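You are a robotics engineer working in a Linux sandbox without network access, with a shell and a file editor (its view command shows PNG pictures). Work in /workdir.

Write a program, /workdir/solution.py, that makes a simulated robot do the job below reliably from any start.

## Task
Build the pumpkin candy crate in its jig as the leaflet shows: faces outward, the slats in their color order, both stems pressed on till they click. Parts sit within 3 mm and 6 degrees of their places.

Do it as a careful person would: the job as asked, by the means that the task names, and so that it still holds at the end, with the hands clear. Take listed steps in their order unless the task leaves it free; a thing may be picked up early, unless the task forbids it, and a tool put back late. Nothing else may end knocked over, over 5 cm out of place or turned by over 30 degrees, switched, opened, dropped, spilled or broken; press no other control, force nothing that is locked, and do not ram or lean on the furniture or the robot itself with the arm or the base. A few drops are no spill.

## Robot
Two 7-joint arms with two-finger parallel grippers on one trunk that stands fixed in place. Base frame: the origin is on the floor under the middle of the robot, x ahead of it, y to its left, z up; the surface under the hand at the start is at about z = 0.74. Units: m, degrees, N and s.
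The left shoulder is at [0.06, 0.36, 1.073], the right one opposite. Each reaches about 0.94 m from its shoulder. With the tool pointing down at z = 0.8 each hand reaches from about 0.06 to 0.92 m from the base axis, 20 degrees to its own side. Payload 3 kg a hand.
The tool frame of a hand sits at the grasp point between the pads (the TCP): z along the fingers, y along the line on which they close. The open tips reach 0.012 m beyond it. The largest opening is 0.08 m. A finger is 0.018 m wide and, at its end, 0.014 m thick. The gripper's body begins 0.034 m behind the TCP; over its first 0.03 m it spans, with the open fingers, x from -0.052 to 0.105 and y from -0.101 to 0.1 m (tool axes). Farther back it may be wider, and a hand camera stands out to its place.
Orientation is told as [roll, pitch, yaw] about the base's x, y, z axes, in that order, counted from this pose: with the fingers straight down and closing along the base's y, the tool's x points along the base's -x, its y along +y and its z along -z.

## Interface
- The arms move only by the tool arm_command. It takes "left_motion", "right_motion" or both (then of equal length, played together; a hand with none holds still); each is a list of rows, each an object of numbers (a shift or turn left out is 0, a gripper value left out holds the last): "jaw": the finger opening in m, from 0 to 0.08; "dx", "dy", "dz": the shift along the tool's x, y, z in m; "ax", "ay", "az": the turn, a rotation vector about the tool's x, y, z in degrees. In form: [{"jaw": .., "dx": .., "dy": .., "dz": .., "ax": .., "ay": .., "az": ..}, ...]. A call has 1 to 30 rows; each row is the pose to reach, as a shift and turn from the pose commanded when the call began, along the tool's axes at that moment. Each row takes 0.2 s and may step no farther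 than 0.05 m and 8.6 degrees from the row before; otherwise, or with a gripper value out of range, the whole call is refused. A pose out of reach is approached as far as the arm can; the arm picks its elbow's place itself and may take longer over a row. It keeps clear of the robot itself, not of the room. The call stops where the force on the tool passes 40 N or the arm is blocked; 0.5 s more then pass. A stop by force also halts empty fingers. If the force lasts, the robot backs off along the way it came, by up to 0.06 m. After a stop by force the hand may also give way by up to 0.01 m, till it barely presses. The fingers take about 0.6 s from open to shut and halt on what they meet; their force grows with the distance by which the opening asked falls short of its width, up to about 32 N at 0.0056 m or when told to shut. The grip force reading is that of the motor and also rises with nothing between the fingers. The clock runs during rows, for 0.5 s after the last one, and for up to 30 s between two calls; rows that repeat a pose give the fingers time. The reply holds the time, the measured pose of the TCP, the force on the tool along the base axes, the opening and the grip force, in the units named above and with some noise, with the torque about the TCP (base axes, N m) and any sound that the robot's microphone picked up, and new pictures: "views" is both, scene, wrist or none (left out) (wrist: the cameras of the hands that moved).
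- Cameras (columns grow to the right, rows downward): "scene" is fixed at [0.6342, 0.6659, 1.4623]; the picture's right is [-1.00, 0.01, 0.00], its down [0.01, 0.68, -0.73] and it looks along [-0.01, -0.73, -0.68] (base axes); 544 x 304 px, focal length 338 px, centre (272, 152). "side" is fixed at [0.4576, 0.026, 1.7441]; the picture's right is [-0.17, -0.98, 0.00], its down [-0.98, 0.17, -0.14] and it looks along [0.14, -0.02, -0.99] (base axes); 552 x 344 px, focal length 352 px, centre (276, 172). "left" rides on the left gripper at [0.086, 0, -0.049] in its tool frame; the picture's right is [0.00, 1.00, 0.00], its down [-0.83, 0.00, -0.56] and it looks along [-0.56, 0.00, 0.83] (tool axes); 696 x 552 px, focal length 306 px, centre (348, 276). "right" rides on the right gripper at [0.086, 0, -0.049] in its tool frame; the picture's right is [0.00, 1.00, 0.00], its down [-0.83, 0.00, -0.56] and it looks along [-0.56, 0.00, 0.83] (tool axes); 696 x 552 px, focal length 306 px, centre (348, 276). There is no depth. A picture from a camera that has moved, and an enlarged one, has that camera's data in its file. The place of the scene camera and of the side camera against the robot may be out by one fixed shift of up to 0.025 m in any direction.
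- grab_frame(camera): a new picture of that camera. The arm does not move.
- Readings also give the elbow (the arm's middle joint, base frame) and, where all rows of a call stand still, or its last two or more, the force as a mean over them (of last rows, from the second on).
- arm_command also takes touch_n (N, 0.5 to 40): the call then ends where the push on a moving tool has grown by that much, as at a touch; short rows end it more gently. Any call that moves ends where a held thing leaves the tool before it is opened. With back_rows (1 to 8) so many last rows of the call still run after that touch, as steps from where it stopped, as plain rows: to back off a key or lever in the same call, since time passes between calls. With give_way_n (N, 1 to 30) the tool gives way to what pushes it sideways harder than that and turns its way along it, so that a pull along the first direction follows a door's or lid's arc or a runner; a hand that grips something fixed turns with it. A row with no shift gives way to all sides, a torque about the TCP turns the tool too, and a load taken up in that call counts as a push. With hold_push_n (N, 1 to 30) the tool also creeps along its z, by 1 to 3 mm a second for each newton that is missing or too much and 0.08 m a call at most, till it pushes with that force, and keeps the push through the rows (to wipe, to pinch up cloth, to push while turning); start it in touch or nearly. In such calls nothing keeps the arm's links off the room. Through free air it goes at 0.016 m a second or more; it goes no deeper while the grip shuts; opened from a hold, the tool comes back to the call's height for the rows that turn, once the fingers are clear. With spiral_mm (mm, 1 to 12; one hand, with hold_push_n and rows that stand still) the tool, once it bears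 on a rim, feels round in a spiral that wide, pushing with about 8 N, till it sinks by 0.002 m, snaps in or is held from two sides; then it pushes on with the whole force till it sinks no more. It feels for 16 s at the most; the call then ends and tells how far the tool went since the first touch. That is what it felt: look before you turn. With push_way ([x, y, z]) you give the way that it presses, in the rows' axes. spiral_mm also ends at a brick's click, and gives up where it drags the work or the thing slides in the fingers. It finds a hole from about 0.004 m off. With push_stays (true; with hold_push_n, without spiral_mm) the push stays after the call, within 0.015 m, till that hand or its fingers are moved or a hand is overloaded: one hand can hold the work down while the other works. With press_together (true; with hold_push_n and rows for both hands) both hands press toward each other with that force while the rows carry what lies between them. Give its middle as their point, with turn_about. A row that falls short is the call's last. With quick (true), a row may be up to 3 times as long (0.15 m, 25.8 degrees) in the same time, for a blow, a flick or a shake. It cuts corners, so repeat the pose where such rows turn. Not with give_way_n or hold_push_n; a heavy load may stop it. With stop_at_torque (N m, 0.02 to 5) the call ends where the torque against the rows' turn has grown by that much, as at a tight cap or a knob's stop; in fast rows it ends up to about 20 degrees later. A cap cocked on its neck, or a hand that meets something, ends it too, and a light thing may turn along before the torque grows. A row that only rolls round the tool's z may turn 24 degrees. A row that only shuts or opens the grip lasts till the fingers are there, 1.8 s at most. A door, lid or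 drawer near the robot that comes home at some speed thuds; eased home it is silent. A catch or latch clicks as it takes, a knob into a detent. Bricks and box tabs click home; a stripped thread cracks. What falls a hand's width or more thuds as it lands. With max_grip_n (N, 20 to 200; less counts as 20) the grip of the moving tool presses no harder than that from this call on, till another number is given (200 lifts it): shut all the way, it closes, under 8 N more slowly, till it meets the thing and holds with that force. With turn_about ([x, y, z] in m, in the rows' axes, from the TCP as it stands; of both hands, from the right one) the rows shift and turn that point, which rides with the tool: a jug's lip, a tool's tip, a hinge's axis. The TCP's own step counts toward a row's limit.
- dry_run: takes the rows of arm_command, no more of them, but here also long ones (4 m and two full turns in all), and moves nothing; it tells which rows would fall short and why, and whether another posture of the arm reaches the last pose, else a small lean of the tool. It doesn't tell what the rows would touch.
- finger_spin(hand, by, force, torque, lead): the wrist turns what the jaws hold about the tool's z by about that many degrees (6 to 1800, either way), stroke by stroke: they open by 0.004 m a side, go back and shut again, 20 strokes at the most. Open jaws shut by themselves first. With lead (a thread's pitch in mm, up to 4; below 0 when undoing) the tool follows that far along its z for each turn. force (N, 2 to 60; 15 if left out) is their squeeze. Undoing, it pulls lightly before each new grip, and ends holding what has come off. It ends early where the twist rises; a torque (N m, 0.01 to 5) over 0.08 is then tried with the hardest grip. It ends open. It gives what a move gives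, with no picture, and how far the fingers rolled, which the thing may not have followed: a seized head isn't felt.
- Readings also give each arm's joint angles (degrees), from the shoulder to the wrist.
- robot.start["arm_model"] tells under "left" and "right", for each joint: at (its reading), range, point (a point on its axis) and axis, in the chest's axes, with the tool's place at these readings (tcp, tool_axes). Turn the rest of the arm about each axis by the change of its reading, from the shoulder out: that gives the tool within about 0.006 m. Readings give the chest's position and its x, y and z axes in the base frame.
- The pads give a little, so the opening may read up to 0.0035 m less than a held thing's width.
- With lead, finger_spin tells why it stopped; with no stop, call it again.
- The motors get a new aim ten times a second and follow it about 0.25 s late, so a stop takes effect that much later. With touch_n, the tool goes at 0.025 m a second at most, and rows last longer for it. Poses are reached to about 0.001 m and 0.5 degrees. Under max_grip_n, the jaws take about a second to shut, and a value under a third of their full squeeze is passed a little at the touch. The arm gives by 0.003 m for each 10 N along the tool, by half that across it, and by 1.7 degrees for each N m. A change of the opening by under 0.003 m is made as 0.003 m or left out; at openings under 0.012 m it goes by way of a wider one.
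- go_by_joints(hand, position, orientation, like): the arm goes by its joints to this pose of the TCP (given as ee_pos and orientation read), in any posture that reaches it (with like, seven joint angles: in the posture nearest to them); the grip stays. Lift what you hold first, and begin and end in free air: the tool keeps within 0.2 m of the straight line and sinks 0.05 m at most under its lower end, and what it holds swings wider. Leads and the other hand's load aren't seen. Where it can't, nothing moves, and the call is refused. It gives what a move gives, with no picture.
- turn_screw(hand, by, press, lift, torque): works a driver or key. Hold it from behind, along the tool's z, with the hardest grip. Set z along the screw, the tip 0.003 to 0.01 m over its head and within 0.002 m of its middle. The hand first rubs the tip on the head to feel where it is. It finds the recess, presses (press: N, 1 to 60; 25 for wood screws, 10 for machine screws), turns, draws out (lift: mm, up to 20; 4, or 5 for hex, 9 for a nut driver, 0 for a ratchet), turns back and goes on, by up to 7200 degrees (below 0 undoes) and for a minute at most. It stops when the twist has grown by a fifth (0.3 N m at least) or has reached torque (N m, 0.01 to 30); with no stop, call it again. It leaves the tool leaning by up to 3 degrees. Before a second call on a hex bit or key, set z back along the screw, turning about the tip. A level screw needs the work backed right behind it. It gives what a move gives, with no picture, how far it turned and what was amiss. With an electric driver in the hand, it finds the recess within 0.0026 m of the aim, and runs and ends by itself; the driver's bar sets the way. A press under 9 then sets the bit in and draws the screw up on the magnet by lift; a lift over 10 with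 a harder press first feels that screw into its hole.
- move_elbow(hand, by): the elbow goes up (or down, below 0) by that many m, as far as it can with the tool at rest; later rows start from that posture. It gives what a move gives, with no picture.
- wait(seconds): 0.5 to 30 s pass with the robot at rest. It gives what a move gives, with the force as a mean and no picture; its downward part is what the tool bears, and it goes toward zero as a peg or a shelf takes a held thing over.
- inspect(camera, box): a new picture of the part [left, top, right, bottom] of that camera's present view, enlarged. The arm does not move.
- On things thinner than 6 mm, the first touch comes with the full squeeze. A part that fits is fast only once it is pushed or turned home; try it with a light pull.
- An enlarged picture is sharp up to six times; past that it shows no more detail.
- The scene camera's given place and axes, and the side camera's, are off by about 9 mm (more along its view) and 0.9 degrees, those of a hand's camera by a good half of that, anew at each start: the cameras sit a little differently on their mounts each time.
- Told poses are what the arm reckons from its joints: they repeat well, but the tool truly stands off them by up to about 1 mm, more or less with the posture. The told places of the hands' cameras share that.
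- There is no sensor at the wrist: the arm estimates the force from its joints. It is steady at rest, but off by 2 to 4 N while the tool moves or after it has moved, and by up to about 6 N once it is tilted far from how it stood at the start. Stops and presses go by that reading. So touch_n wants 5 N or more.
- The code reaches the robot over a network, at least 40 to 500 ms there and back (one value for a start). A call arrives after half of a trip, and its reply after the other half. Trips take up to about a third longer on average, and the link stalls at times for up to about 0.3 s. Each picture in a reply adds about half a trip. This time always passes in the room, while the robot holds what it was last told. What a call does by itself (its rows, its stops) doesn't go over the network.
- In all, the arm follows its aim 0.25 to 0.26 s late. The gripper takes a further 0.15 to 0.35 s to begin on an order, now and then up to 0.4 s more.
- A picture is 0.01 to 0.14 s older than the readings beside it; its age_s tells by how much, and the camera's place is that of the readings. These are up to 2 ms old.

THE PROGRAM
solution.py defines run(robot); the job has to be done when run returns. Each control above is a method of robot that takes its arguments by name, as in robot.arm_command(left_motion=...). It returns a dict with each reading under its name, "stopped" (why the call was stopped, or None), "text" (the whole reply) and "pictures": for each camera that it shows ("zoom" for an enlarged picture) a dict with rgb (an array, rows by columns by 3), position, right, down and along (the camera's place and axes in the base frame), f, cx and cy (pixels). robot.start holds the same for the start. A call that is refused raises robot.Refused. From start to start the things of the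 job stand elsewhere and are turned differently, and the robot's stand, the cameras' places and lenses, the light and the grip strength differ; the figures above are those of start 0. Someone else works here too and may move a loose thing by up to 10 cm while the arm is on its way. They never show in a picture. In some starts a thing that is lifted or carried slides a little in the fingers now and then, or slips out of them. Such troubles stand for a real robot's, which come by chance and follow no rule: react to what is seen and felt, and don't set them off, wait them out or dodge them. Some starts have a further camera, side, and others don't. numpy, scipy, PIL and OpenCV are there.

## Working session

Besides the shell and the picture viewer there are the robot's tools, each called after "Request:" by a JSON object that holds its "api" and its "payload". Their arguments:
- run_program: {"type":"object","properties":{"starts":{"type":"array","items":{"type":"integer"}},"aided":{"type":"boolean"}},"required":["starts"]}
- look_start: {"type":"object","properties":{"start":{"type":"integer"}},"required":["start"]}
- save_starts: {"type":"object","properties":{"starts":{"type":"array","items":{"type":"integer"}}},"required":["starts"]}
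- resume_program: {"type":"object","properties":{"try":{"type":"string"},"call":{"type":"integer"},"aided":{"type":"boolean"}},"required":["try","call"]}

Start 0 reads:
clock: 0.0
left_ee_pos: [0.5571, 0.2847, 1.0488]
left_orientation: [0.0, 0.0, 0.0]
left_contact_force: [0.0, 0.0, 0.0]
left_wrist_torque: [0.0, 0.0, 0.0]
left_gripper_width: 0.0799
left_gripper_force: 0.2
left_joint angles: [5.4, -6.2, 3.2, 129.2, 0.4, 56.9, 8.3]
left_elbow: [0.107, 0.3509, 1.396]
right_ee_pos: [0.5267, -0.2347, 1.0875]
right_orientation: [0.0, 0.0, 0.0]
right_contact_force: [0.0, 0.0, 0.0]
right_wrist_torque: [0.0, 0.0, 0.0]
right_gripper_width: 0.0799
right_gripper_force: 0.0
right_joint angles: [7.8, -11.8, 6.9, 129.3, 1.6, 62.4, 13.8]
right_elbow: [0.0739, -0.348, 1.399]
chest position: [0.0, -0.0, 1.0729]
chest axes: [[1.0, 0.0004, 0.0], [-0.0004, 1.0, 0.0], [0.0, 0.0, 1.0]]
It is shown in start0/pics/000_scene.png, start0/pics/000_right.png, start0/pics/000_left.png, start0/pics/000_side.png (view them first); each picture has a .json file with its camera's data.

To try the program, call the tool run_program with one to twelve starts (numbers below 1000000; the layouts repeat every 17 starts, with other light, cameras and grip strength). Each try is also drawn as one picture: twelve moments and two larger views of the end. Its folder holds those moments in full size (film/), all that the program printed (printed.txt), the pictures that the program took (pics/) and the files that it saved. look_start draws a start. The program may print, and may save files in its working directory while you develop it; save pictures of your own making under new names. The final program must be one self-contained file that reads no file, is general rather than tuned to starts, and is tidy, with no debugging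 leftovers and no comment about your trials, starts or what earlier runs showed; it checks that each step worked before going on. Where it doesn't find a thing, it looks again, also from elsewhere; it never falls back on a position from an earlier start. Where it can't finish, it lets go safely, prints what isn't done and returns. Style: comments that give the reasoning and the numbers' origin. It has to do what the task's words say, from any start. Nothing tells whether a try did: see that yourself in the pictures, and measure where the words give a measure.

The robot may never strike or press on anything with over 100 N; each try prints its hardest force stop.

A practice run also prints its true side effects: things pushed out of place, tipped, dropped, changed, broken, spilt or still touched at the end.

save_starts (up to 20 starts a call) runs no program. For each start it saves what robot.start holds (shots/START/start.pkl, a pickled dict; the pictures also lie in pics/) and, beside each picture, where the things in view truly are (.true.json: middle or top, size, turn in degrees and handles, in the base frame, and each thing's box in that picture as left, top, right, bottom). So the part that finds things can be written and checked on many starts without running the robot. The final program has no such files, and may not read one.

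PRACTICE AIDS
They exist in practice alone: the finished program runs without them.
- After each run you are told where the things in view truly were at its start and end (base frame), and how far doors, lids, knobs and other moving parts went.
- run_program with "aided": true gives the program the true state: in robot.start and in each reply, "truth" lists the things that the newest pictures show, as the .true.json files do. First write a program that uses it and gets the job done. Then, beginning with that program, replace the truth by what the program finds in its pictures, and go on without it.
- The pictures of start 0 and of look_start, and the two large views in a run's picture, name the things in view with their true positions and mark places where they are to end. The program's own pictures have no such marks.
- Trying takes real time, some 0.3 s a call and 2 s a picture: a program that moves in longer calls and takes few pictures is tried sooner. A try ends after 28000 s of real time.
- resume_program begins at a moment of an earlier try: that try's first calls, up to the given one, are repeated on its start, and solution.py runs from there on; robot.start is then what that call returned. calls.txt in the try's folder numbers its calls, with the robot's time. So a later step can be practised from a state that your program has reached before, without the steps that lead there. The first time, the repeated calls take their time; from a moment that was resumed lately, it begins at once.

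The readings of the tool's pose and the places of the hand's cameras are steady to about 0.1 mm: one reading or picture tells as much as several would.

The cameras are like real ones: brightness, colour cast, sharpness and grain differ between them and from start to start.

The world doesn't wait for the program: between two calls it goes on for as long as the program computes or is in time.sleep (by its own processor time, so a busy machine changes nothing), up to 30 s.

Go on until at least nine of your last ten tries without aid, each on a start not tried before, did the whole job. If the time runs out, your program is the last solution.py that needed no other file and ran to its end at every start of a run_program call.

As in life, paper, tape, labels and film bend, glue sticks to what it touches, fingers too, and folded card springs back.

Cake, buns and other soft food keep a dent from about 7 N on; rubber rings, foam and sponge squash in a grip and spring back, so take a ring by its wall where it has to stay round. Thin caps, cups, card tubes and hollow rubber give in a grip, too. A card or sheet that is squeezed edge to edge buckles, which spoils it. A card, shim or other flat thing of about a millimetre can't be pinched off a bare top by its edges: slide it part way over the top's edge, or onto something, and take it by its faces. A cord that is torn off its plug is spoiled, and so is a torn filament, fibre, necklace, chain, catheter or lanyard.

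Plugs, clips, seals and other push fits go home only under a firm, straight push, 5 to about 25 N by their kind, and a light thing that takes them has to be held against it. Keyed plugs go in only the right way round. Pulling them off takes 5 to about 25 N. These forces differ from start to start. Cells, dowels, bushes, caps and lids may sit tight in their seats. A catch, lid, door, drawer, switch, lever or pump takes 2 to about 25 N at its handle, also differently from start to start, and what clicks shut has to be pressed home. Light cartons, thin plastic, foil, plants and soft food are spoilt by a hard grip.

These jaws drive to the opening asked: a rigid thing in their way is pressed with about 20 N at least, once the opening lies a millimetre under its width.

```bash
cd /workdir; ls -laR . | head -50; cat start0/pics/*.json; nproc; free -g; python3 -c "import cv2, numpy, scipy; print(cv2.__version__, numpy.__version__, scipy.__version__)"
```

```text
.:
total 16
drwxr-xr-x  4 agent agent 4096 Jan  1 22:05 .
drwxr-xr-x 22 root  root  4096 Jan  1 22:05 ..
drwxr-xr-x  2 agent agent 4096 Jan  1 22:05 pics
drwxr-xr-x  3 agent agent 4096 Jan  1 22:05 start0

./pics:
total 8
drwxr-xr-x 2 agent agent 4096 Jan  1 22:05 .
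drwxr-xr-x 4 agent agent 4096 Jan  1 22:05 ..

./start0:
total 12
drwxr-xr-x 3 agent agent 4096 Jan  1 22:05 .
drwxr-xr-x 4 agent agent 4096 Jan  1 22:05 ..
drwxr-xr-x 2 agent agent 4096 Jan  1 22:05 pics

./start0/pics:
total 1644
drwxr-xr-x 2 agent agent   4096 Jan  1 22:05 .
drwxr-xr-x 3 agent agent   4096 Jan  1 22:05 ..
-rw-r--r-- 1 agent agent    195 Jan  1  1970 000_left.json
-rw-r--r-- 1 agent agent 460219 Jan  1  1970 000_left.png
-rw-r--r-- 1 agent agent    194 Jan  1  1970 000_right.json
-rw-r--r-- 1 agent agent 575457 Jan  1  1970 000_right.png
-rw-r--r-- 1 agent agent    196 Jan  1  1970 000_scene.json
-rw-r--r-- 1 agent agent 307659 Jan  1  1970 000_scene.png
-rw-r--r-- 1 agent agent    197 Jan  1  1970 000_side.json
-rw-r--r-- 1 agent agent 303654 Jan  1  1970 000_side.png
{"position": [0.4715, 0.2839, 1.0978], "right": [-0.0016, 1.0, 0.0012], "down": [0.8267, 0.0006, 0.5627], "along": [0.5627, 0.0018, -0.8267], "f": 306.3, "cx": 348.0, "cy": 276.0, "age_s": 0.028}{"position": [0.4404, -0.2346, 1.1354], "right": [-0.0014, 1.0, 0.0011], "down": [0.827, 0.0005, 0.5623], "along": [0.5623, 0.0017, -0.827], "f": 306.3, "cx": 348.0, "cy": 276.0, "age_s": 0.048}{"position": [0.6342, 0.6659, 1.4623], "right": [-0.9999, 0.014, 0.0], "down": [0.0095, 0.6812, -0.7321], "along": [-0.0102, -0.732, -0.6812], "f": 338.2, "cx": 272.0, "cy": 152.0, "age_s": 0.033}{"position": [0.4576, 0.026, 1.7441], "right": [-0.1724, -0.985, 0.0], "down": [-0.9757, 0.1708, -0.1372], "along": [0.1351, -0.0237, -0.9905], "f": 352.2, "cx": 276.0, "cy": 172.0, "age_s": 0.017}2
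               total        used        free      shared  buff/cache   available
Mem:               3           0           3           0           0           3
Swap:              0           0           0
4.12.0 2.3.5 1.16.1
```

View /workdir/start0/pics/000_scene.png

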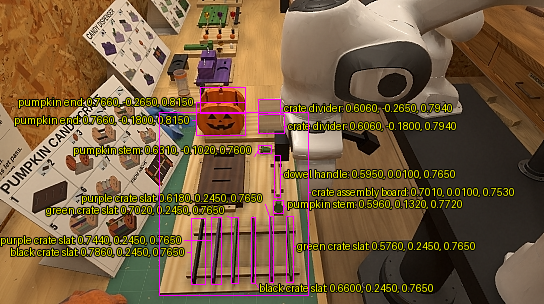

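View /workdir/start0/pics/000_right.png

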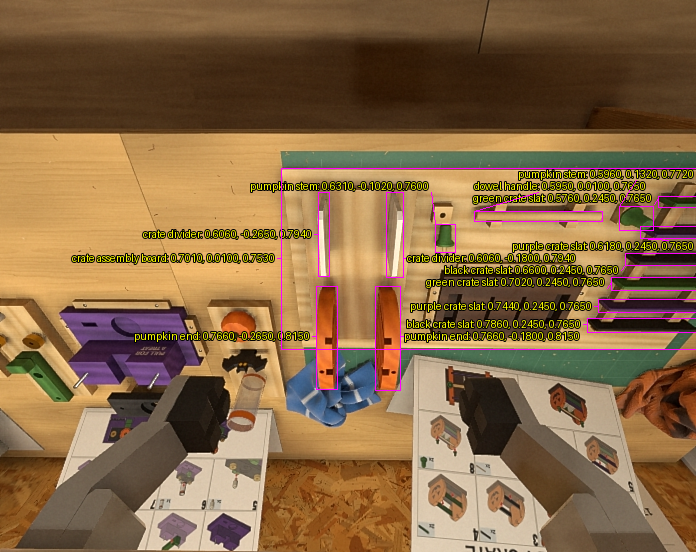

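View /workdir/start0/pics/000_left.png

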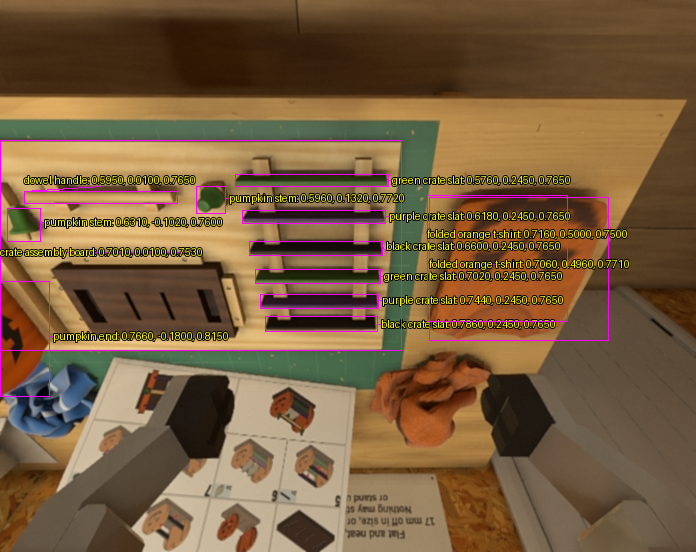

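View /workdir/start0/pics/000_side.png

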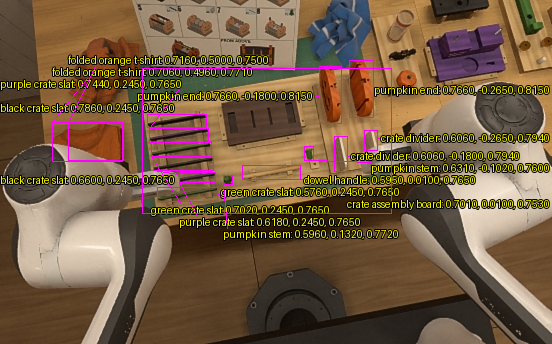

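Request:
{"api": "save_starts", "payload": {"starts": [0,1,2,3,4,5,6,7,8,9,10,11,12,13,14,15,16]}}

```text
shots/0: start.pkl, pics/000_scene.true.json, pics/000_right.true.json, pics/000_left.true.json, pics/000_side.true.json
shots/1: start.pkl, pics/000_scene.true.json, pics/000_right.true.json, pics/000_left.true.json, pics/000_side.true.json
shots/2: start.pkl, pics/000_scene.true.json, pics/000_right.true.json, pics/000_left.true.json, pics/000_side.true.json
shots/3: start.pkl, pics/000_scene.true.json, pics/000_right.true.json, pics/000_left.true.json, pics/000_side.true.json
shots/4: start.pkl, pics/000_scene.true.json, pics/000_right.true.json, pics/000_left.true.json, pics/000_side.true.json
shots/5: start.pkl, pics/000_scene.true.json, pics/000_right.true.json, pics/000_left.true.json, pics/000_side.true.json
shots/6: start.pkl, pics/000_scene.true.json, pics/000_right.true.json, pics/000_left.true.json, pics/000_side.true.json
shots/7: start.pkl, pics/000_scene.true.json, pics/000_right.true.json, pics/000_left.true.json, pics/000_side.true.json
shots/8: start.pkl, pics/000_scene.true.json, pics/000_right.true.json, pics/000_left.true.json, pics/000_side.true.json
shots/9: start.pkl, pics/000_scene.true.json, pics/000_right.true.json, pics/000_left.true.json, pics/000_side.true.json
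shots/10: start.pkl, pics/000_scene.true.json, pics/000_right.true.json, pics/000_left.true.json, pics/000_side.true.json
shots/11: start.pkl, pics/000_scene.true.json, pics/000_right.true.json, pics/000_left.true.json, pics/000_side.true.json
shots/12: start.pkl, pics/000_scene.true.json, pics/000_right.true.json, pics/000_left.true.json, pics/000_side.true.json
shots/13: start.pkl, pics/000_scene.true.json, pics/000_right.true.json, pics/000_left.true.json, pics/000_side.true.json
shots/14: start.pkl, pics/000_scene.true.json, pics/000_right.true.json, pics/000_left.true.json, pics/000_side.true.json
shots/15: start.pkl, pics/000_scene.true.json, pics/000_right.true.json, pics/000_left.true.json, pics/000_side.true.json
shots/16: start.pkl, pics/000_scene.true.json, pics/000_right.true.json, pics/000_left.true.json, pics/000_side.true.json
```

```bash
cd /workdir; ls shots/0 shots/0/pics; cat shots/0/pics/000_scene.true.json | python3 -m json.tool | tr -d '\n ' | sed 's/},/},\n/g'; echo; python3 - <<'E'
import pickle
s=pickle.load(open('shots/0/start.pkl','rb'))
for k,v in s.items():
    if k=='pictures':
        for c,p in v.items(): print(c,{a:(b if a!='rgb' else b.shape) for a,b in p.items()})
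    else: print(k,':',v)
E
```

```text
shots/0:
pics
start.pkl

shots/0/pics:
000_left.json
000_left.png
000_left.true.json
000_right.json
000_right.png
000_right.true.json
000_scene.json
000_scene.png
000_scene.true.json
000_side.json
000_side.png
000_side.true.json
{"time_s":0.0,"things":[{"name":"pumpkinend","centre":[0.766,-0.18,0.815],"size":[0.02,0.15,0.127],"yaw":90.0,"tilt":0,"foot_top_z":[0.752,0.879],"box":[196,102,245,135]},
{"name":"cratedivider","centre":[0.606,-0.18,0.794],"size":[0.006,0.085,0.085],"yaw":-90.0,"tilt":0,"foot_top_z":[0.752,0.837],"box":[258,114,284,133]},
{"name":"pumpkinend","centre":[0.766,-0.265,0.815],"size":[0.02,0.15,0.127],"yaw":-90.0,"tilt":0,"foot_top_z":[0.752,0.879],"box":[200,87,245,113]},
{"name":"cratedivider","centre":[0.606,-0.265,0.794],"size":[0.006,0.085,0.085],"yaw":-90.0,"tilt":0,"foot_top_z":[0.752,0.837],"box":[258,99,280,114]},
{"name":"blackcrateslat","centre":[0.66,0.245,0.765],"size":[0.16,0.006,0.026],"yaw":-90.0,"tilt":0,"foot_top_z":[0.752,0.778],"box":[251,217,255,283]},
{"name":"blackcrateslat","centre":[0.786,0.245,0.765],"size":[0.16,0.006,0.026],"yaw":-90.0,"tilt":0,"foot_top_z":[0.752,0.778],"box":[191,218,205,284]},
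{"name":"greencrateslat","centre":[0.576,0.245,0.765],"size":[0.16,0.006,0.026],"yaw":-90.0,"tilt":0,"foot_top_z":[0.752,0.778],"box":[286,216,293,282]},
{"name":"greencrateslat","centre":[0.702,0.245,0.765],"size":[0.16,0.006,0.026],"yaw":-90.0,"tilt":0,"foot_top_z":[0.752,0.778],"box":[231,217,238,283]},
{"name":"purplecrateslat","centre":[0.618,0.245,0.765],"size":[0.16,0.006,0.026],"yaw":-90.0,"tilt":0,"foot_top_z":[0.752,0.778],"box":[269,216,273,282]},
{"name":"purplecrateslat","centre":[0.744,0.245,0.765],"size":[0.16,0.006,0.026],"yaw":-90.0,"tilt":0,"foot_top_z":[0.752,0.778],"box":[211,217,221,284]},
{"name":"dowelhandle","centre":[0.595,0.01,0.765],"size":[0.16,0.012,0.012],"yaw":-90.0,"tilt":9,"foot_top_z":[0.758,0.772],"box":[274,155,280,197]},
{"name":"pumpkinstem","centre":[0.596,0.132,0.772],"size":[0.026,0.026,0.038],"yaw":-90.0,"tilt":0,"foot_top_z":[0.753,0.791],"box":[273,200,283,213]},
{"name":"pumpkinstem","centre":[0.631,-0.102,0.76],"size":[0.026,0.026,0.038],"yaw":105.0,"tilt":103,"foot_top_z":[0.738,0.783],"box":[258,145,271,153]},
{"name":"foldedoranget-shirt","centre":[0.706,0.496,0.771],"size":[0.189,0.229,0.021],"yaw":-89.0,"tilt":0,"foot_top_z":[0.761,0.782]},
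{"name":"foldedoranget-shirt","centre":[0.716,0.5,0.75],"size":[0.189,0.229,0.021],"yaw":-91.0,"tilt":0,"foot_top_z":[0.738,0.762]},
{"name":"crateassemblyboard","centre":[0.701,0.01,0.753],"size":[0.66,0.32,0.027],"yaw":-90.0,"tilt":0,"foot_top_z":[0.74,0.767],"box":[159,112,308,295]}]}
stopped : None
text : clock: 0.0
left_ee_pos: [0.5571, 0.2847, 1.0488]
left_orientation: [0.0, 0.0, 0.0]
left_contact_force: [0.0, 0.0, 0.0]
left_wrist_torque: [0.0, 0.0, 0.0]
left_gripper_width: 0.0799
left_gripper_force: 0.2
left_joint angles: [5.4, -6.2, 3.2, 129.2, 0.4, 56.9, 8.3]
left_elbow: [0.107, 0.3509, 1.396]
right_ee_pos: [0.5267, -0.2347, 1.0875]
right_orientation: [0.0, 0.0, 0.0]
right_contact_force: [0.0, 0.0, 0.0]
right_wrist_torque: [0.0, 0.0, 0.0]
right_gripper_width: 0.0799
right_gripper_force: 0.0
right_joint angles: [7.8, -11.8, 6.9, 129.3, 1.6, 62.4, 13.8]
right_elbow: [0.0739, -0.348, 1.399]
chest position: [0.0, -0.0, 1.0729]
chest axes: [[1.0, 0.0004, 0.0], [-0.0004, 1.0, 0.0], [0.0, 0.0, 1.0]]
clock : 0.0
left_ee_pos : [0.5571, 0.2847, 1.0488]
left_orientation : [0.0, 0.0, 0.0]
left_contact_force : [0.0, 0.0, 0.0]
left_wrist_torque : [0.0, 0.0, 0.0]
left_gripper_width : 0.0799
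left_gripper_force : 0.2
left_joint angles : [5.4, -6.2, 3.2, 129.2, 0.4, 56.9, 8.3]
left_elbow : [0.107, 0.3509, 1.396]
right_ee_pos : [0.5267, -0.2347, 1.0875]
right_orientation : [0.0, 0.0, 0.0]
right_contact_force : [0.0, 0.0, 0.0]
right_wrist_torque : [0.0, 0.0, 0.0]
right_gripper_width : 0.0799
right_gripper_force : 0.0
right_joint angles : [7.8, -11.8, 6.9, 129.3, 1.6, 62.4, 13.8]
right_elbow : [0.0739, -0.348, 1.399]
chest position : [0.0, -0.0, 1.0729]
chest axes : [[1.0, 0.0004, 0.0], [-0.0004, 1.0, 0.0], [0.0, 0.0, 1.0]]
scene {'position': array([0.6342, 0.6659, 1.4623]), 'right': array([-0.9999,  0.014 ,  0.    ]), 'down': array([ 0.0095,  0.6812, -0.7321]), 'along': array([-0.0102, -0.732 , -0.6812]), 'f': 338.2, 'cx': 272.0, 'cy': 152.0, 'age_s': 0.033, 'rgb': (304, 544, 3)}
right {'position': array([ 0.4404, -0.2346,  1.1354]), 'right': array([-0.0014,  1.    ,  0.0011]), 'down': array([8.270e-01, 5.000e-04, 5.623e-01]), 'along': array([ 0.5623,  0.0017, -0.827 ]), 'f': 306.3, 'cx': 348.0, 'cy': 276.0, 'age_s': 0.048, 'rgb': (552, 696, 3)}
left {'position': array([0.4715, 0.2839, 1.0978]), 'right': array([-0.0016,  1.    ,  0.0012]), 'down': array([8.267e-01, 6.000e-04, 5.627e-01]), 'along': array([ 0.5627,  0.0018, -0.8267]), 'f': 306.3, 'cx': 348.0, 'cy': 276.0, 'age_s': 0.028, 'rgb': (552, 696, 3)}
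side {'position': array([0.4576, 0.026 , 1.7441]), 'right': array([-0.1724, -0.985 ,  0.    ]), 'down': array([-0.9757,  0.1708, -0.1372]), 'along': array([ 0.1351, -0.0237, -0.9905]), 'f': 352.2, 'cx': 276.0, 'cy': 172.0, 'age_s': 0.017, 'rgb': (344, 552, 3)}
arm_model : {'left': {'at': [5.42, -6.19, 3.15, 129.22, 0.4, 56.92, 8.34], 'range': [[-164.0, 164.0], [-99.0, 99.0], [-164.0, 164.0], [6.0, 174.0], [-164.0, 164.0], [-33.0, 179.0], [-209.0, 119.0]], 'point': [[0.06, 0.36, 0.0], [0.06, 0.36, 0.0], [0.0261, 0.3632, 0.3142], [0.1072, 0.351, 0.323], [0.4701, 0.2972, 0.1828], [0.4701, 0.2972, 0.1828], [0.5572, 0.2845, 0.0759]], 'axis': [[0.0, 0.0, -1.0], [0.0944, 0.9955, 0.0], [0.1074, -0.0102, -0.9942], [0.1487, 0.9889, 0.0059], [-0.8294, 0.1214, 0.5452], [0.1449, 0.9894, 0.0001], [-0.0006, 0.0, 1.0]], 'slides': [False, False, False, False, False, False, False], 'tcp': [0.5573, 0.2845, -0.0241], 'tool_axes': [[-1.0, 0.0, -0.0006], [0.0, 1.0, 0.0], [0.0006, 0.0, -1.0]]}, 'right': {'at': [7.77, -11.81, 6.87, 129.31, 1.57, 62.42, 13.76], 'range': [[-164.0, 164.0], [-99.0, 99.0], [-164.0, 164.0], [6.0, 174.0], [-164.0, 164.0], [-33.0, 179.0], [-209.0, 119.0]], 'point': [[0.06, -0.36, 0.0], [0.06, -0.36, 0.0], [-0.0041, -0.3687, 0.3093], [0.074, -0.3481, 0.3261], [0.4412, -0.2559, 0.2214], [0.4412, -0.2559, 0.2214], [0.5266, -0.2349, 0.1144]], 'axis': [[0.0, 0.0, 1.0], [-0.1352, 0.9908, 0.0], [-0.2028, -0.0277, 0.9788], [-0.2502, 0.9679, -0.0245], [0.8609, 0.2109, -0.4629], [-0.238, 0.9713, -0.0001], [0.0001, -0.0001, -1.0]], 'slides': [False, False, False, False, False, False, False], 'tcp': [0.5266, -0.2349, 0.0144], 'tool_axes': [[-1.0, -0.0002, -0.0001], [-0.0002, 1.0, -0.0001], [0.0001, -0.0001, -1.0]]}}
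```

```bash
cd /workdir; python3 - <<'E'
import json,glob,pickle
for s in range(17):
    things={}
    for f in sorted(glob.glob(f'shots/{s}/pics/*.true.json')):
        for t in json.load(open(f))['things']:
            things[(t['name'],tuple(t['centre']))]=t
    st=pickle.load(open(f'shots/{s}/start.pkl','rb'))
    print('==',s,list(st['pictures']),st['left_ee_pos'],st['right_ee_pos'],st['chest position'], st['left_orientation'], st['right_orientation'])
    for (n,c),t in sorted(things.items()):
        if 'shirt' in n: continue
        print('  ',n,c,t['size'] if s<2 or 'board' in n else '',t['yaw'],t['tilt'])
E
```

```text
== 0 ['scene', 'right', 'left', 'side'] [0.5571, 0.2847, 1.0488] [0.5267, -0.2347, 1.0875] [0.0, -0.0, 1.0729] [0.0, 0.0, 0.0] [0.0, 0.0, 0.0]
   black crate slat (0.66, 0.245, 0.765) [0.16, 0.006, 0.026] -90.0 0
   black crate slat (0.786, 0.245, 0.765) [0.16, 0.006, 0.026] -90.0 0
   crate assembly board (0.701, 0.01, 0.753) [0.66, 0.32, 0.027] -90.0 0
   crate divider (0.606, -0.265, 0.794) [0.006, 0.085, 0.085] -90.0 0
   crate divider (0.606, -0.18, 0.794) [0.006, 0.085, 0.085] -90.0 0
   dowel handle (0.595, 0.01, 0.765) [0.16, 0.012, 0.012] -90.0 9
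   green crate slat (0.576, 0.245, 0.765) [0.16, 0.006, 0.026] -90.0 0
   green crate slat (0.702, 0.245, 0.765) [0.16, 0.006, 0.026] -90.0 0
   pumpkin end (0.766, -0.265, 0.815) [0.02, 0.15, 0.127] -90.0 0
   pumpkin end (0.766, -0.18, 0.815) [0.02, 0.15, 0.127] 90.0 0
   pumpkin stem (0.596, 0.132, 0.772) [0.026, 0.026, 0.038] -90.0 0
   pumpkin stem (0.631, -0.102, 0.76) [0.026, 0.026, 0.038] 105.0 103
   purple crate slat (0.618, 0.245, 0.765) [0.16, 0.006, 0.026] -90.0 0
   purple crate slat (0.744, 0.245, 0.765) [0.16, 0.006, 0.026] -90.0 0
== 1 ['scene', 'right', 'left', 'side'] [0.5329, 0.2095, 1.0272] [0.6106, -0.2021, 1.0257] [-0.0001, -0.0, 1.0728] [0.0, 0.0, 0.0] [0.0, -0.1, 0.1]
   black crate slat (0.66, 0.245, 0.765) [0.16, 0.006, 0.026] -90.0 0
   black crate slat (0.786, 0.245, 0.765) [0.16, 0.006, 0.026] -90.0 0
   crate assembly board (0.701, 0.01, 0.753) [0.66, 0.32, 0.027] -90.0 0
   crate divider (0.606, -0.265, 0.794) [0.006, 0.085, 0.085] -90.0 0
   crate divider (0.606, -0.18, 0.794) [0.006, 0.085, 0.085] -90.0 0
   crate floor (0.751, 0.01, 0.759) [0.21, 0.124, 0.02] -90.0 0
   dowel handle (0.595, 0.01, 0.765) [0.16, 0.012, 0.012] -90.0 9
   green crate slat (0.576, 0.245, 0.765) [0.16, 0.006, 0.026] -90.0 0
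   green crate slat (0.702, 0.245, 0.765) [0.16, 0.006, 0.026] -90.0 0
   pumpkin end (0.766, -0.265, 0.815) [0.02, 0.15, 0.127] -90.0 0
   pumpkin end (0.766, -0.18, 0.815) [0.02, 0.15, 0.127] 90.0 0
   pumpkin lid (0.786, -0.415, 0.777) [0.055, 0.055, 0.051] -90.0 0
   pumpkin stem (0.596, 0.132, 0.772) [0.026, 0.026, 0.038] -90.0 0
   pumpkin stem (0.919, -0.128, 0.751) [0.026, 0.026, 0.038] -172.0 103
   purple crate slat (0.618, 0.245, 0.765) [0.16, 0.006, 0.026] -90.0 0
   purple crate slat (0.744, 0.245, 0.765) [0.16, 0.006, 0.026] -90.0 0
== 2 ['scene', 'right', 'left', 'side'] [0.5233, 0.2498, 1.0077] [0.6306, -0.2864, 1.0284] [-0.0002, -0.0002, 1.0729] [0.0, -0.1, 0.1] [0.0, 0.0, 0.0]
   black crate slat (0.66, 0.295, 0.765)  -90.0 0
   black crate slat (0.786, 0.295, 0.765)  -90.0 0
   crate divider (0.606, -0.215, 0.794)  -90.0 0
   crate divider (0.606, -0.13, 0.794)  -90.0 0
   dowel handle (0.595, 0.06, 0.765)  -90.0 9
   green crate slat (0.576, 0.295, 0.765)  -90.0 0
   green crate slat (0.702, 0.295, 0.765)  -90.0 0
   hopper tube (0.928, -0.365, 0.81)  -90.0 0
   plywood bat (0.858, -0.365, 0.776)  -90.0 0
   pumpkin end (0.766, -0.215, 0.815)  -90.0 0
   pumpkin end (0.766, -0.13, 0.815)  90.0 0
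   pumpkin lid (0.786, -0.365, 0.777)  -90.0 0
   pumpkin stem (0.596, 0.182, 0.772)  -90.0 0
   pumpkin stem (0.643, -0.074, 0.76)  159.0 103
   purple crate slat (0.618, 0.295, 0.765)  -90.0 0
   purple crate slat (0.744, 0.295, 0.765)  -90.0 0
== 3 ['scene', 'right', 'left', 'side'] [0.5057, 0.1865, 0.9974] [0.6069, -0.331, 1.0778] [0.0001, -0.0, 1.073] [0.0, -0.1, -0.1] [0.1, 0.0, 0.1]
   black crate slat (0.66, 0.245, 0.765)  -90.0 0
   black crate slat (0.786, 0.245, 0.765)  -90.0 0
   crate assembly board (0.701, 0.01, 0.753) [0.66, 0.32, 0.027] -90.0 0
   crate divider (0.606, -0.265, 0.794)  -90.0 0
   crate divider (0.606, -0.18, 0.794)  -90.0 0
   crate floor (0.751, 0.01, 0.759)  -90.0 0
   dowel handle (0.595, 0.01, 0.765)  -90.0 9
   green crate slat (0.576, 0.245, 0.765)  -90.0 0
   green crate slat (0.702, 0.245, 0.765)  -90.0 0
   pumpkin end (0.766, -0.265, 0.815)  -90.0 0
   pumpkin end (0.766, -0.18, 0.815)  90.0 0
   pumpkin lid (0.786, -0.415, 0.777)  -90.0 0
   pumpkin stem (0.596, -0.112, 0.772)  -90.0 0
   pumpkin stem (0.66, -0.048, 0.76)  100.0 103
   purple crate slat (0.618, 0.245, 0.765)  -90.0 0
   purple crate slat (0.744, 0.245, 0.765)  -90.0 0
== 4 ['scene', 'right', 'left', 'side'] [0.585, 0.251, 1.0347] [0.5255, -0.1806, 1.0274] [0.0, -0.0, 1.0728] [0.0, 0.0, 0.0] [0.0, 0.0, 0.0]
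   black crate slat (0.66, 0.295, 0.765)  -90.0 0
   black crate slat (0.786, 0.295, 0.765)  -90.0 0
   crate assembly board (0.701, 0.06, 0.753) [0.66, 0.32, 0.027] -90.0 0
   crate divider (0.606, -0.215, 0.794)  -90.0 0
   crate divider (0.606, -0.13, 0.794)  -90.0 0
   crate floor (0.751, 0.06, 0.759)  -90.0 0
   dowel handle (0.595, 0.06, 0.765)  -90.0 9
   green crate slat (0.576, 0.295, 0.765)  -90.0 0
   green crate slat (0.702, 0.295, 0.765)  -90.0 0
   pumpkin end (0.766, -0.215, 0.815)  -90.0 0
   pumpkin end (0.766, -0.13, 0.815)  90.0 0
   pumpkin lid (0.786, -0.365, 0.777)  -90.0 0
   pumpkin stem (0.563, 0.182, 0.76)  170.0 103
   pumpkin stem (0.757, -0.081, 0.76)  3.0 103
   purple crate slat (0.618, 0.295, 0.765)  -90.0 0
   purple crate slat (0.744, 0.295, 0.765)  -90.0 0
== 5 ['scene', 'right', 'left', 'side'] [0.5458, 0.1237, 1.0448] [0.4992, -0.2531, 1.0112] [-0.0001, -0.0001, 1.0729] [0.0, 0.0, 0.1] [0.0, -0.1, 0.0]
   black crate slat (0.66, 0.145, 0.765)  -90.0 0
   black crate slat (0.786, 0.145, 0.765)  -90.0 0
   crate assembly board (0.701, -0.09, 0.753) [0.66, 0.32, 0.027] -90.0 0
   crate divider (0.606, -0.365, 0.794)  -90.0 0
   crate divider (0.606, -0.28, 0.794)  -90.0 0
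   crate floor (0.751, -0.09, 0.759)  -90.0 0
   dowel handle (0.595, -0.09, 0.765)  -90.0 9
   green crate slat (0.576, 0.145, 0.765)  -90.0 0
   green crate slat (0.702, 0.145, 0.765)  -90.0 0
   pumpkin end (0.766, -0.365, 0.815)  -90.0 0
   pumpkin end (0.766, -0.28, 0.815)  90.0 0
   pumpkin stem (0.596, 0.032, 0.772)  -90.0 0
   pumpkin stem (0.681, -0.225, 0.76)  19.0 103
   purple crate slat (0.618, 0.145, 0.765)  -90.0 0
   purple crate slat (0.744, 0.145, 0.765)  -90.0 0
== 6 ['scene', 'right', 'left', 'side'] [0.564, 0.2106, 1.0111] [0.5765, -0.2273, 1.0871] [-0.0, -0.0001, 1.0731] [0.0, 0.0, -0.2] [-0.1, 0.0, 0.1]
   black crate slat (0.66, 0.295, 0.765)  -90.0 0
   black crate slat (0.786, 0.295, 0.765)  -90.0 0
   crate assembly board (0.701, 0.06, 0.753) [0.66, 0.32, 0.027] -90.0 0
   crate divider (0.606, -0.215, 0.794)  -90.0 0
   crate divider (0.606, -0.13, 0.794)  -90.0 0
   crate floor (0.751, 0.06, 0.759)  -90.0 0
   dowel handle (0.595, 0.06, 0.765)  -90.0 9
   green crate slat (0.576, 0.295, 0.765)  -90.0 0
   green crate slat (0.702, 0.295, 0.765)  -90.0 0
   pumpkin end (0.766, -0.215, 0.815)  -90.0 0
   pumpkin end (0.766, -0.13, 0.815)  90.0 0
   pumpkin lid (0.786, -0.365, 0.777)  -90.0 0
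   pumpkin stem (0.596, 0.182, 0.772)  -90.0 0
   pumpkin stem (0.733, -0.286, 0.751)  -87.0 103
   purple crate slat (0.618, 0.295, 0.765)  -90.0 0
   purple crate slat (0.744, 0.295, 0.765)  -90.0 0
== 7 ['scene', 'right', 'left', 'side'] [0.5921, 0.13, 1.0465] [0.4991, -0.3348, 1.0651] [0.0, 0.0001, 1.073] [-0.1, 0.0, 0.1] [0.0, 0.0, 0.0]
   black crate slat (0.66, 0.145, 0.765)  -90.0 0
   black crate slat (0.786, 0.145, 0.765)  -90.0 0
   crate assembly board (0.701, -0.09, 0.753) [0.66, 0.32, 0.027] -90.0 0
   crate divider (0.606, -0.365, 0.794)  -90.0 0
   crate divider (0.606, -0.28, 0.794)  -90.0 0
   crate floor (0.751, -0.09, 0.759)  -90.0 0
   dowel handle (0.595, -0.09, 0.765)  -90.0 9
   green crate slat (0.576, 0.145, 0.765)  -90.0 0
   green crate slat (0.702, 0.145, 0.765)  -90.0 0
   pumpkin end (0.766, -0.365, 0.815)  -90.0 0
   pumpkin end (0.766, -0.28, 0.815)  90.0 0
   pumpkin stem (0.519, -0.316, 0.751)  176.0 103
   pumpkin stem (0.596, 0.032, 0.772)  -90.0 0
   purple crate slat (0.618, 0.145, 0.765)  -90.0 0
   purple crate slat (0.744, 0.145, 0.765)  -90.0 0
== 8 ['scene', 'right', 'left', 'side'] [0.6499, 0.1044, 1.0565] [0.5418, -0.3818, 0.9962] [-0.0, 0.0001, 1.073] [0.0, 0.0, 0.0] [0.0, 0.0, 0.0]
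   black crate slat (0.66, 0.145, 0.765)  -90.0 0
   black crate slat (0.786, 0.145, 0.765)  -90.0 0
   crate assembly board (0.701, -0.09, 0.753) [0.66, 0.32, 0.027] -90.0 0
   crate divider (0.606, -0.365, 0.794)  -90.0 0
   crate divider (0.606, -0.28, 0.794)  -90.0 0
   crate floor (0.751, -0.09, 0.759)  -90.0 0
   dowel handle (0.595, -0.09, 0.765)  -90.0 9
   green crate slat (0.576, 0.145, 0.765)  -90.0 0
   green crate slat (0.702, 0.145, 0.765)  -90.0 0
   pumpkin end (0.766, -0.365, 0.815)  -90.0 0
   pumpkin end (0.766, -0.28, 0.815)  90.0 0
   pumpkin lid (0.786, -0.515, 0.777)  -90.0 0
   pumpkin stem (0.568, -0.166, 0.76)  113.0 103
   pumpkin stem (0.596, 0.032, 0.772)  -90.0 0
   purple crate slat (0.618, 0.145, 0.765)  -90.0 0
   purple crate slat (0.744, 0.145, 0.765)  -90.0 0
== 9 ['scene', 'right', 'left', 'side'] [0.6269, 0.2466, 1.0057] [0.5981, -0.234, 1.0613] [0.0, -0.0001, 1.073] [0.0, 0.0, 0.1] [0.0, 0.0, 0.0]
   black crate slat (0.66, 0.295, 0.765)  -90.0 0
   black crate slat (0.786, 0.295, 0.765)  -90.0 0
   crate assembly board (0.701, 0.06, 0.753) [0.66, 0.32, 0.027] -90.0 0
   crate divider (0.606, -0.215, 0.794)  -90.0 0
   crate divider (0.606, -0.13, 0.794)  -90.0 0
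   crate floor (0.751, 0.06, 0.759)  -90.0 0
   dowel handle (0.595, 0.06, 0.765)  -90.0 9
   green crate slat (0.576, 0.295, 0.765)  -90.0 0
   green crate slat (0.702, 0.295, 0.765)  -90.0 0
   pumpkin end (0.766, -0.215, 0.815)  -90.0 0
   pumpkin end (0.766, -0.13, 0.815)  90.0 0
   pumpkin lid (0.786, -0.365, 0.777)  -90.0 0
   pumpkin stem (0.596, 0.182, 0.772)  -90.0 0
   pumpkin stem (0.645, -0.055, 0.76)  164.0 103
   purple crate slat (0.618, 0.295, 0.765)  -90.0 0
   purple crate slat (0.744, 0.295, 0.765)  -90.0 0
== 10 ['scene', 'right', 'left', 'side'] [0.5998, 0.1729, 0.9979] [0.6039, -0.3225, 1.0814] [-0.0, -0.0001, 1.073] [0.0, 0.0, 0.0] [-0.1, 0.1, 0.1]
   black crate slat (0.66, 0.195, 0.765)  -90.0 0
   black crate slat (0.786, 0.195, 0.765)  -90.0 0
   crate assembly board (0.701, -0.04, 0.753) [0.66, 0.32, 0.027] -90.0 0
   crate divider (0.606, -0.315, 0.794)  -90.0 0
   crate divider (0.606, -0.23, 0.794)  -90.0 0
   crate floor (0.751, -0.04, 0.759)  -90.0 0
   dowel handle (0.595, -0.04, 0.765)  -90.0 9
   green crate slat (0.576, 0.195, 0.765)  -90.0 0
   green crate slat (0.702, 0.195, 0.765)  -90.0 0
   pumpkin end (0.766, -0.315, 0.815)  -90.0 0
   pumpkin end (0.766, -0.23, 0.815)  90.0 0
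   pumpkin stem (0.596, 0.082, 0.772)  -90.0 0
   pumpkin stem (0.638, -0.181, 0.76)  -18.0 103
   purple crate slat (0.618, 0.195, 0.765)  -90.0 0
   purple crate slat (0.744, 0.195, 0.765)  -90.0 0
== 11 ['scene', 'right', 'left', 'side'] [0.5266, 0.2134, 1.0463] [0.5409, -0.2535, 1.0783] [-0.0002, -0.0001, 1.0728] [0.2, -0.1, -0.3] [-0.1, 0.1, 0.1]
   black crate slat (0.66, 0.195, 0.765)  -90.0 0
   black crate slat (0.786, 0.195, 0.765)  -90.0 0
   crate assembly board (0.701, -0.04, 0.753) [0.66, 0.32, 0.027] -90.0 0
   crate divider (0.606, -0.315, 0.794)  -90.0 0
   crate divider (0.606, -0.23, 0.794)  -90.0 0
   dowel handle (0.595, -0.04, 0.765)  -90.0 9
   green crate slat (0.576, 0.195, 0.765)  -90.0 0
   green crate slat (0.702, 0.195, 0.765)  -90.0 0
   pumpkin end (0.766, -0.315, 0.815)  -90.0 0
   pumpkin end (0.766, -0.23, 0.815)  90.0 0
   pumpkin stem (0.572, 0.07, 0.76)  34.0 103
   pumpkin stem (0.848, -0.177, 0.76)  32.0 103
   purple crate slat (0.618, 0.195, 0.765)  -90.0 0
   purple crate slat (0.744, 0.195, 0.765)  -90.0 0
== 12 ['scene', 'right', 'left', 'side'] [0.585, 0.1257, 1.0163] [0.5191, -0.3767, 1.0052] [-0.0, -0.0001, 1.073] [0.0, 0.0, 0.0] [0.0, 0.0, 0.0]
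   black crate slat (0.66, 0.145, 0.765)  -90.0 0
   black crate slat (0.786, 0.145, 0.765)  -90.0 0
   crate divider (0.606, -0.365, 0.794)  -90.0 0
   crate divider (0.606, -0.28, 0.794)  -90.0 0
   crate floor (0.751, -0.09, 0.759)  -90.0 0
   dowel handle (0.595, -0.09, 0.765)  -90.0 9
   green crate slat (0.576, 0.145, 0.765)  -90.0 0
   green crate slat (0.702, 0.145, 0.765)  -90.0 0
   pumpkin end (0.766, -0.365, 0.815)  -90.0 0
   pumpkin end (0.766, -0.28, 0.815)  90.0 0
   pumpkin lid (0.786, -0.515, 0.777)  -90.0 0
   pumpkin stem (0.55, -0.217, 0.76)  -116.0 103
   pumpkin stem (0.596, 0.032, 0.772)  -90.0 0
   purple crate slat (0.618, 0.145, 0.765)  -90.0 0
   purple crate slat (0.744, 0.145, 0.765)  -90.0 0
== 13 ['scene', 'right', 'left', 'side'] [0.5032, 0.1537, 1.0949] [0.54, -0.2944, 1.002] [0.0001, 0.0001, 1.0729] [0.0, 0.0, 0.0] [0.0, 0.0, -0.1]
   black crate slat (0.66, 0.145, 0.765)  -90.0 0
   black crate slat (0.786, 0.145, 0.765)  -90.0 0
   crate assembly board (0.701, -0.09, 0.753) [0.66, 0.32, 0.027] -90.0 0
   crate divider (0.606, -0.365, 0.794)  -90.0 0
   crate divider (0.606, -0.28, 0.794)  -90.0 0
   crate floor (0.751, -0.09, 0.759)  -90.0 0
   dowel handle (0.595, -0.09, 0.765)  -90.0 9
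   green crate slat (0.576, 0.145, 0.765)  -90.0 0
   green crate slat (0.702, 0.145, 0.765)  -90.0 0
   pumpkin end (0.766, -0.365, 0.815)  -90.0 0
   pumpkin end (0.766, -0.28, 0.815)  90.0 0
   pumpkin lid (0.786, -0.515, 0.777)  -90.0 0
   pumpkin stem (0.564, -0.226, 0.76)  141.0 103
   pumpkin stem (0.596, 0.032, 0.772)  -90.0 0
   purple crate slat (0.618, 0.145, 0.765)  -90.0 0
   purple crate slat (0.744, 0.145, 0.765)  -90.0 0
== 14 ['scene', 'right', 'left', 'side'] [0.6455, 0.1336, 1.0227] [0.5942, -0.2774, 1.0217] [-0.0001, -0.0001, 1.073] [0.0, 0.0, 0.1] [-0.1, 0.1, 0.0]
   black crate slat (0.66, 0.195, 0.765)  -90.0 0
   black crate slat (0.786, 0.195, 0.765)  -90.0 0
   crate assembly board (0.701, -0.04, 0.753) [0.66, 0.32, 0.027] -90.0 0
   crate divider (0.606, -0.315, 0.794)  -90.0 0
   crate divider (0.606, -0.23, 0.794)  -90.0 0
   crate floor (0.751, -0.04, 0.759)  -90.0 0
   dowel handle (0.595, -0.04, 0.765)  -90.0 9
   green crate slat (0.576, 0.195, 0.765)  -90.0 0
   green crate slat (0.702, 0.195, 0.765)  -90.0 0
   pumpkin end (0.766, -0.315, 0.815)  -90.0 0
   pumpkin end (0.766, -0.23, 0.815)  90.0 0
   pumpkin lid (0.786, -0.465, 0.777)  -90.0 0
   pumpkin stem (0.596, 0.082, 0.772)  -90.0 0
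   pumpkin stem (0.673, -0.367, 0.76)  11.0 103
   purple crate slat (0.618, 0.195, 0.765)  -90.0 0
   purple crate slat (0.744, 0.195, 0.765)  -90.0 0
== 15 ['scene', 'right', 'left', 'side'] [0.6696, 0.1555, 1.0738] [0.5177, -0.2797, 1.0802] [0.0001, -0.0001, 1.073] [0.0, 0.0, 0.3] [0.0, 0.0, 0.0]
   black crate slat (0.66, 0.195, 0.765)  -90.0 0
   black crate slat (0.786, 0.195, 0.765)  -90.0 0
   crate assembly board (0.701, -0.04, 0.753) [0.66, 0.32, 0.027] -90.0 0
   crate divider (0.606, -0.315, 0.794)  -90.0 0
   crate divider (0.606, -0.23, 0.794)  -90.0 0
   crate floor (0.751, -0.04, 0.759)  -90.0 0
   dowel handle (0.595, -0.04, 0.765)  -90.0 9
   green crate slat (0.576, 0.195, 0.765)  -90.0 0
   green crate slat (0.702, 0.195, 0.765)  -90.0 0
   pumpkin end (0.766, -0.315, 0.815)  -90.0 0
   pumpkin end (0.766, -0.23, 0.815)  90.0 0
   pumpkin stem (0.596, 0.082, 0.772)  -90.0 0
   pumpkin stem (0.619, -0.181, 0.761)  -38.0 108
   purple crate slat (0.618, 0.195, 0.765)  -90.0 0
   purple crate slat (0.744, 0.195, 0.765)  -90.0 0
== 16 ['scene', 'right', 'left', 'side'] [0.5226, 0.3106, 1.0698] [0.5564, -0.173, 1.0539] [0.0, -0.0001, 1.073] [0.0, 0.0, 0.2] [0.0, 0.0, 0.0]
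   black crate slat (0.66, 0.295, 0.765)  -90.0 0
   black crate slat (0.786, 0.295, 0.765)  -90.0 0
   crate assembly board (0.701, 0.06, 0.753) [0.66, 0.32, 0.027] -90.0 0
   crate divider (0.606, -0.215, 0.794)  -90.0 0
   crate divider (0.606, -0.13, 0.794)  -90.0 0
   dowel handle (0.595, 0.06, 0.765)  -90.0 9
   green crate slat (0.576, 0.295, 0.765)  -90.0 0
   green crate slat (0.702, 0.295, 0.765)  -90.0 0
   pumpkin end (0.766, -0.215, 0.815)  -90.0 0
   pumpkin end (0.766, -0.13, 0.815)  90.0 0
   pumpkin lid (0.786, -0.365, 0.777)  -90.0 0
   pumpkin stem (0.596, 0.182, 0.772)  -90.0 0
   pumpkin stem (0.832, -0.079, 0.76)  -174.0 103
   purple crate slat (0.618, 0.295, 0.765)  -90.0 0
   purple crate slat (0.744, 0.295, 0.765)  -90.0 0
```

```bash
cd /workdir; python3 - <<'E'
import pickle, numpy as np
from PIL import Image
ims=[]
for s in [1,4,6,7]:
    st=pickle.load(open(f'shots/{s}/start.pkl','rb'))
    ims.append(np.hstack([st['pictures'][c]['rgb'] for c in ('right','left')]))
    print(s,[(c,p['f'],p['rgb'].shape) for c,p in st['pictures'].items()])
Image.fromarray(np.vstack(ims[:2])).save('/tmp/a.png')
Image.fromarray(np.vstack(ims[2:])).save('/tmp/b.png')
E
```

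```text
1 [('scene', 308.2, (304, 544, 3)), ('right', 306.3, (552, 696, 3)), ('left', 306.3, (552, 696, 3)), ('side', 316.9, (344, 552, 3))]
4 [('scene', 417.6, (304, 544, 3)), ('right', 306.3, (552, 696, 3)), ('left', 306.3, (552, 696, 3)), ('side', 418.7, (344, 552, 3))]
6 [('scene', 417.6, (304, 544, 3)), ('right', 306.3, (552, 696, 3)), ('left', 306.3, (552, 696, 3)), ('side', 322.7, (344, 552, 3))]
7 [('scene', 373.2, (304, 544, 3)), ('right', 306.3, (552, 696, 3)), ('left', 306.3, (552, 696, 3)), ('side', 472.6, (344, 552, 3))]
```

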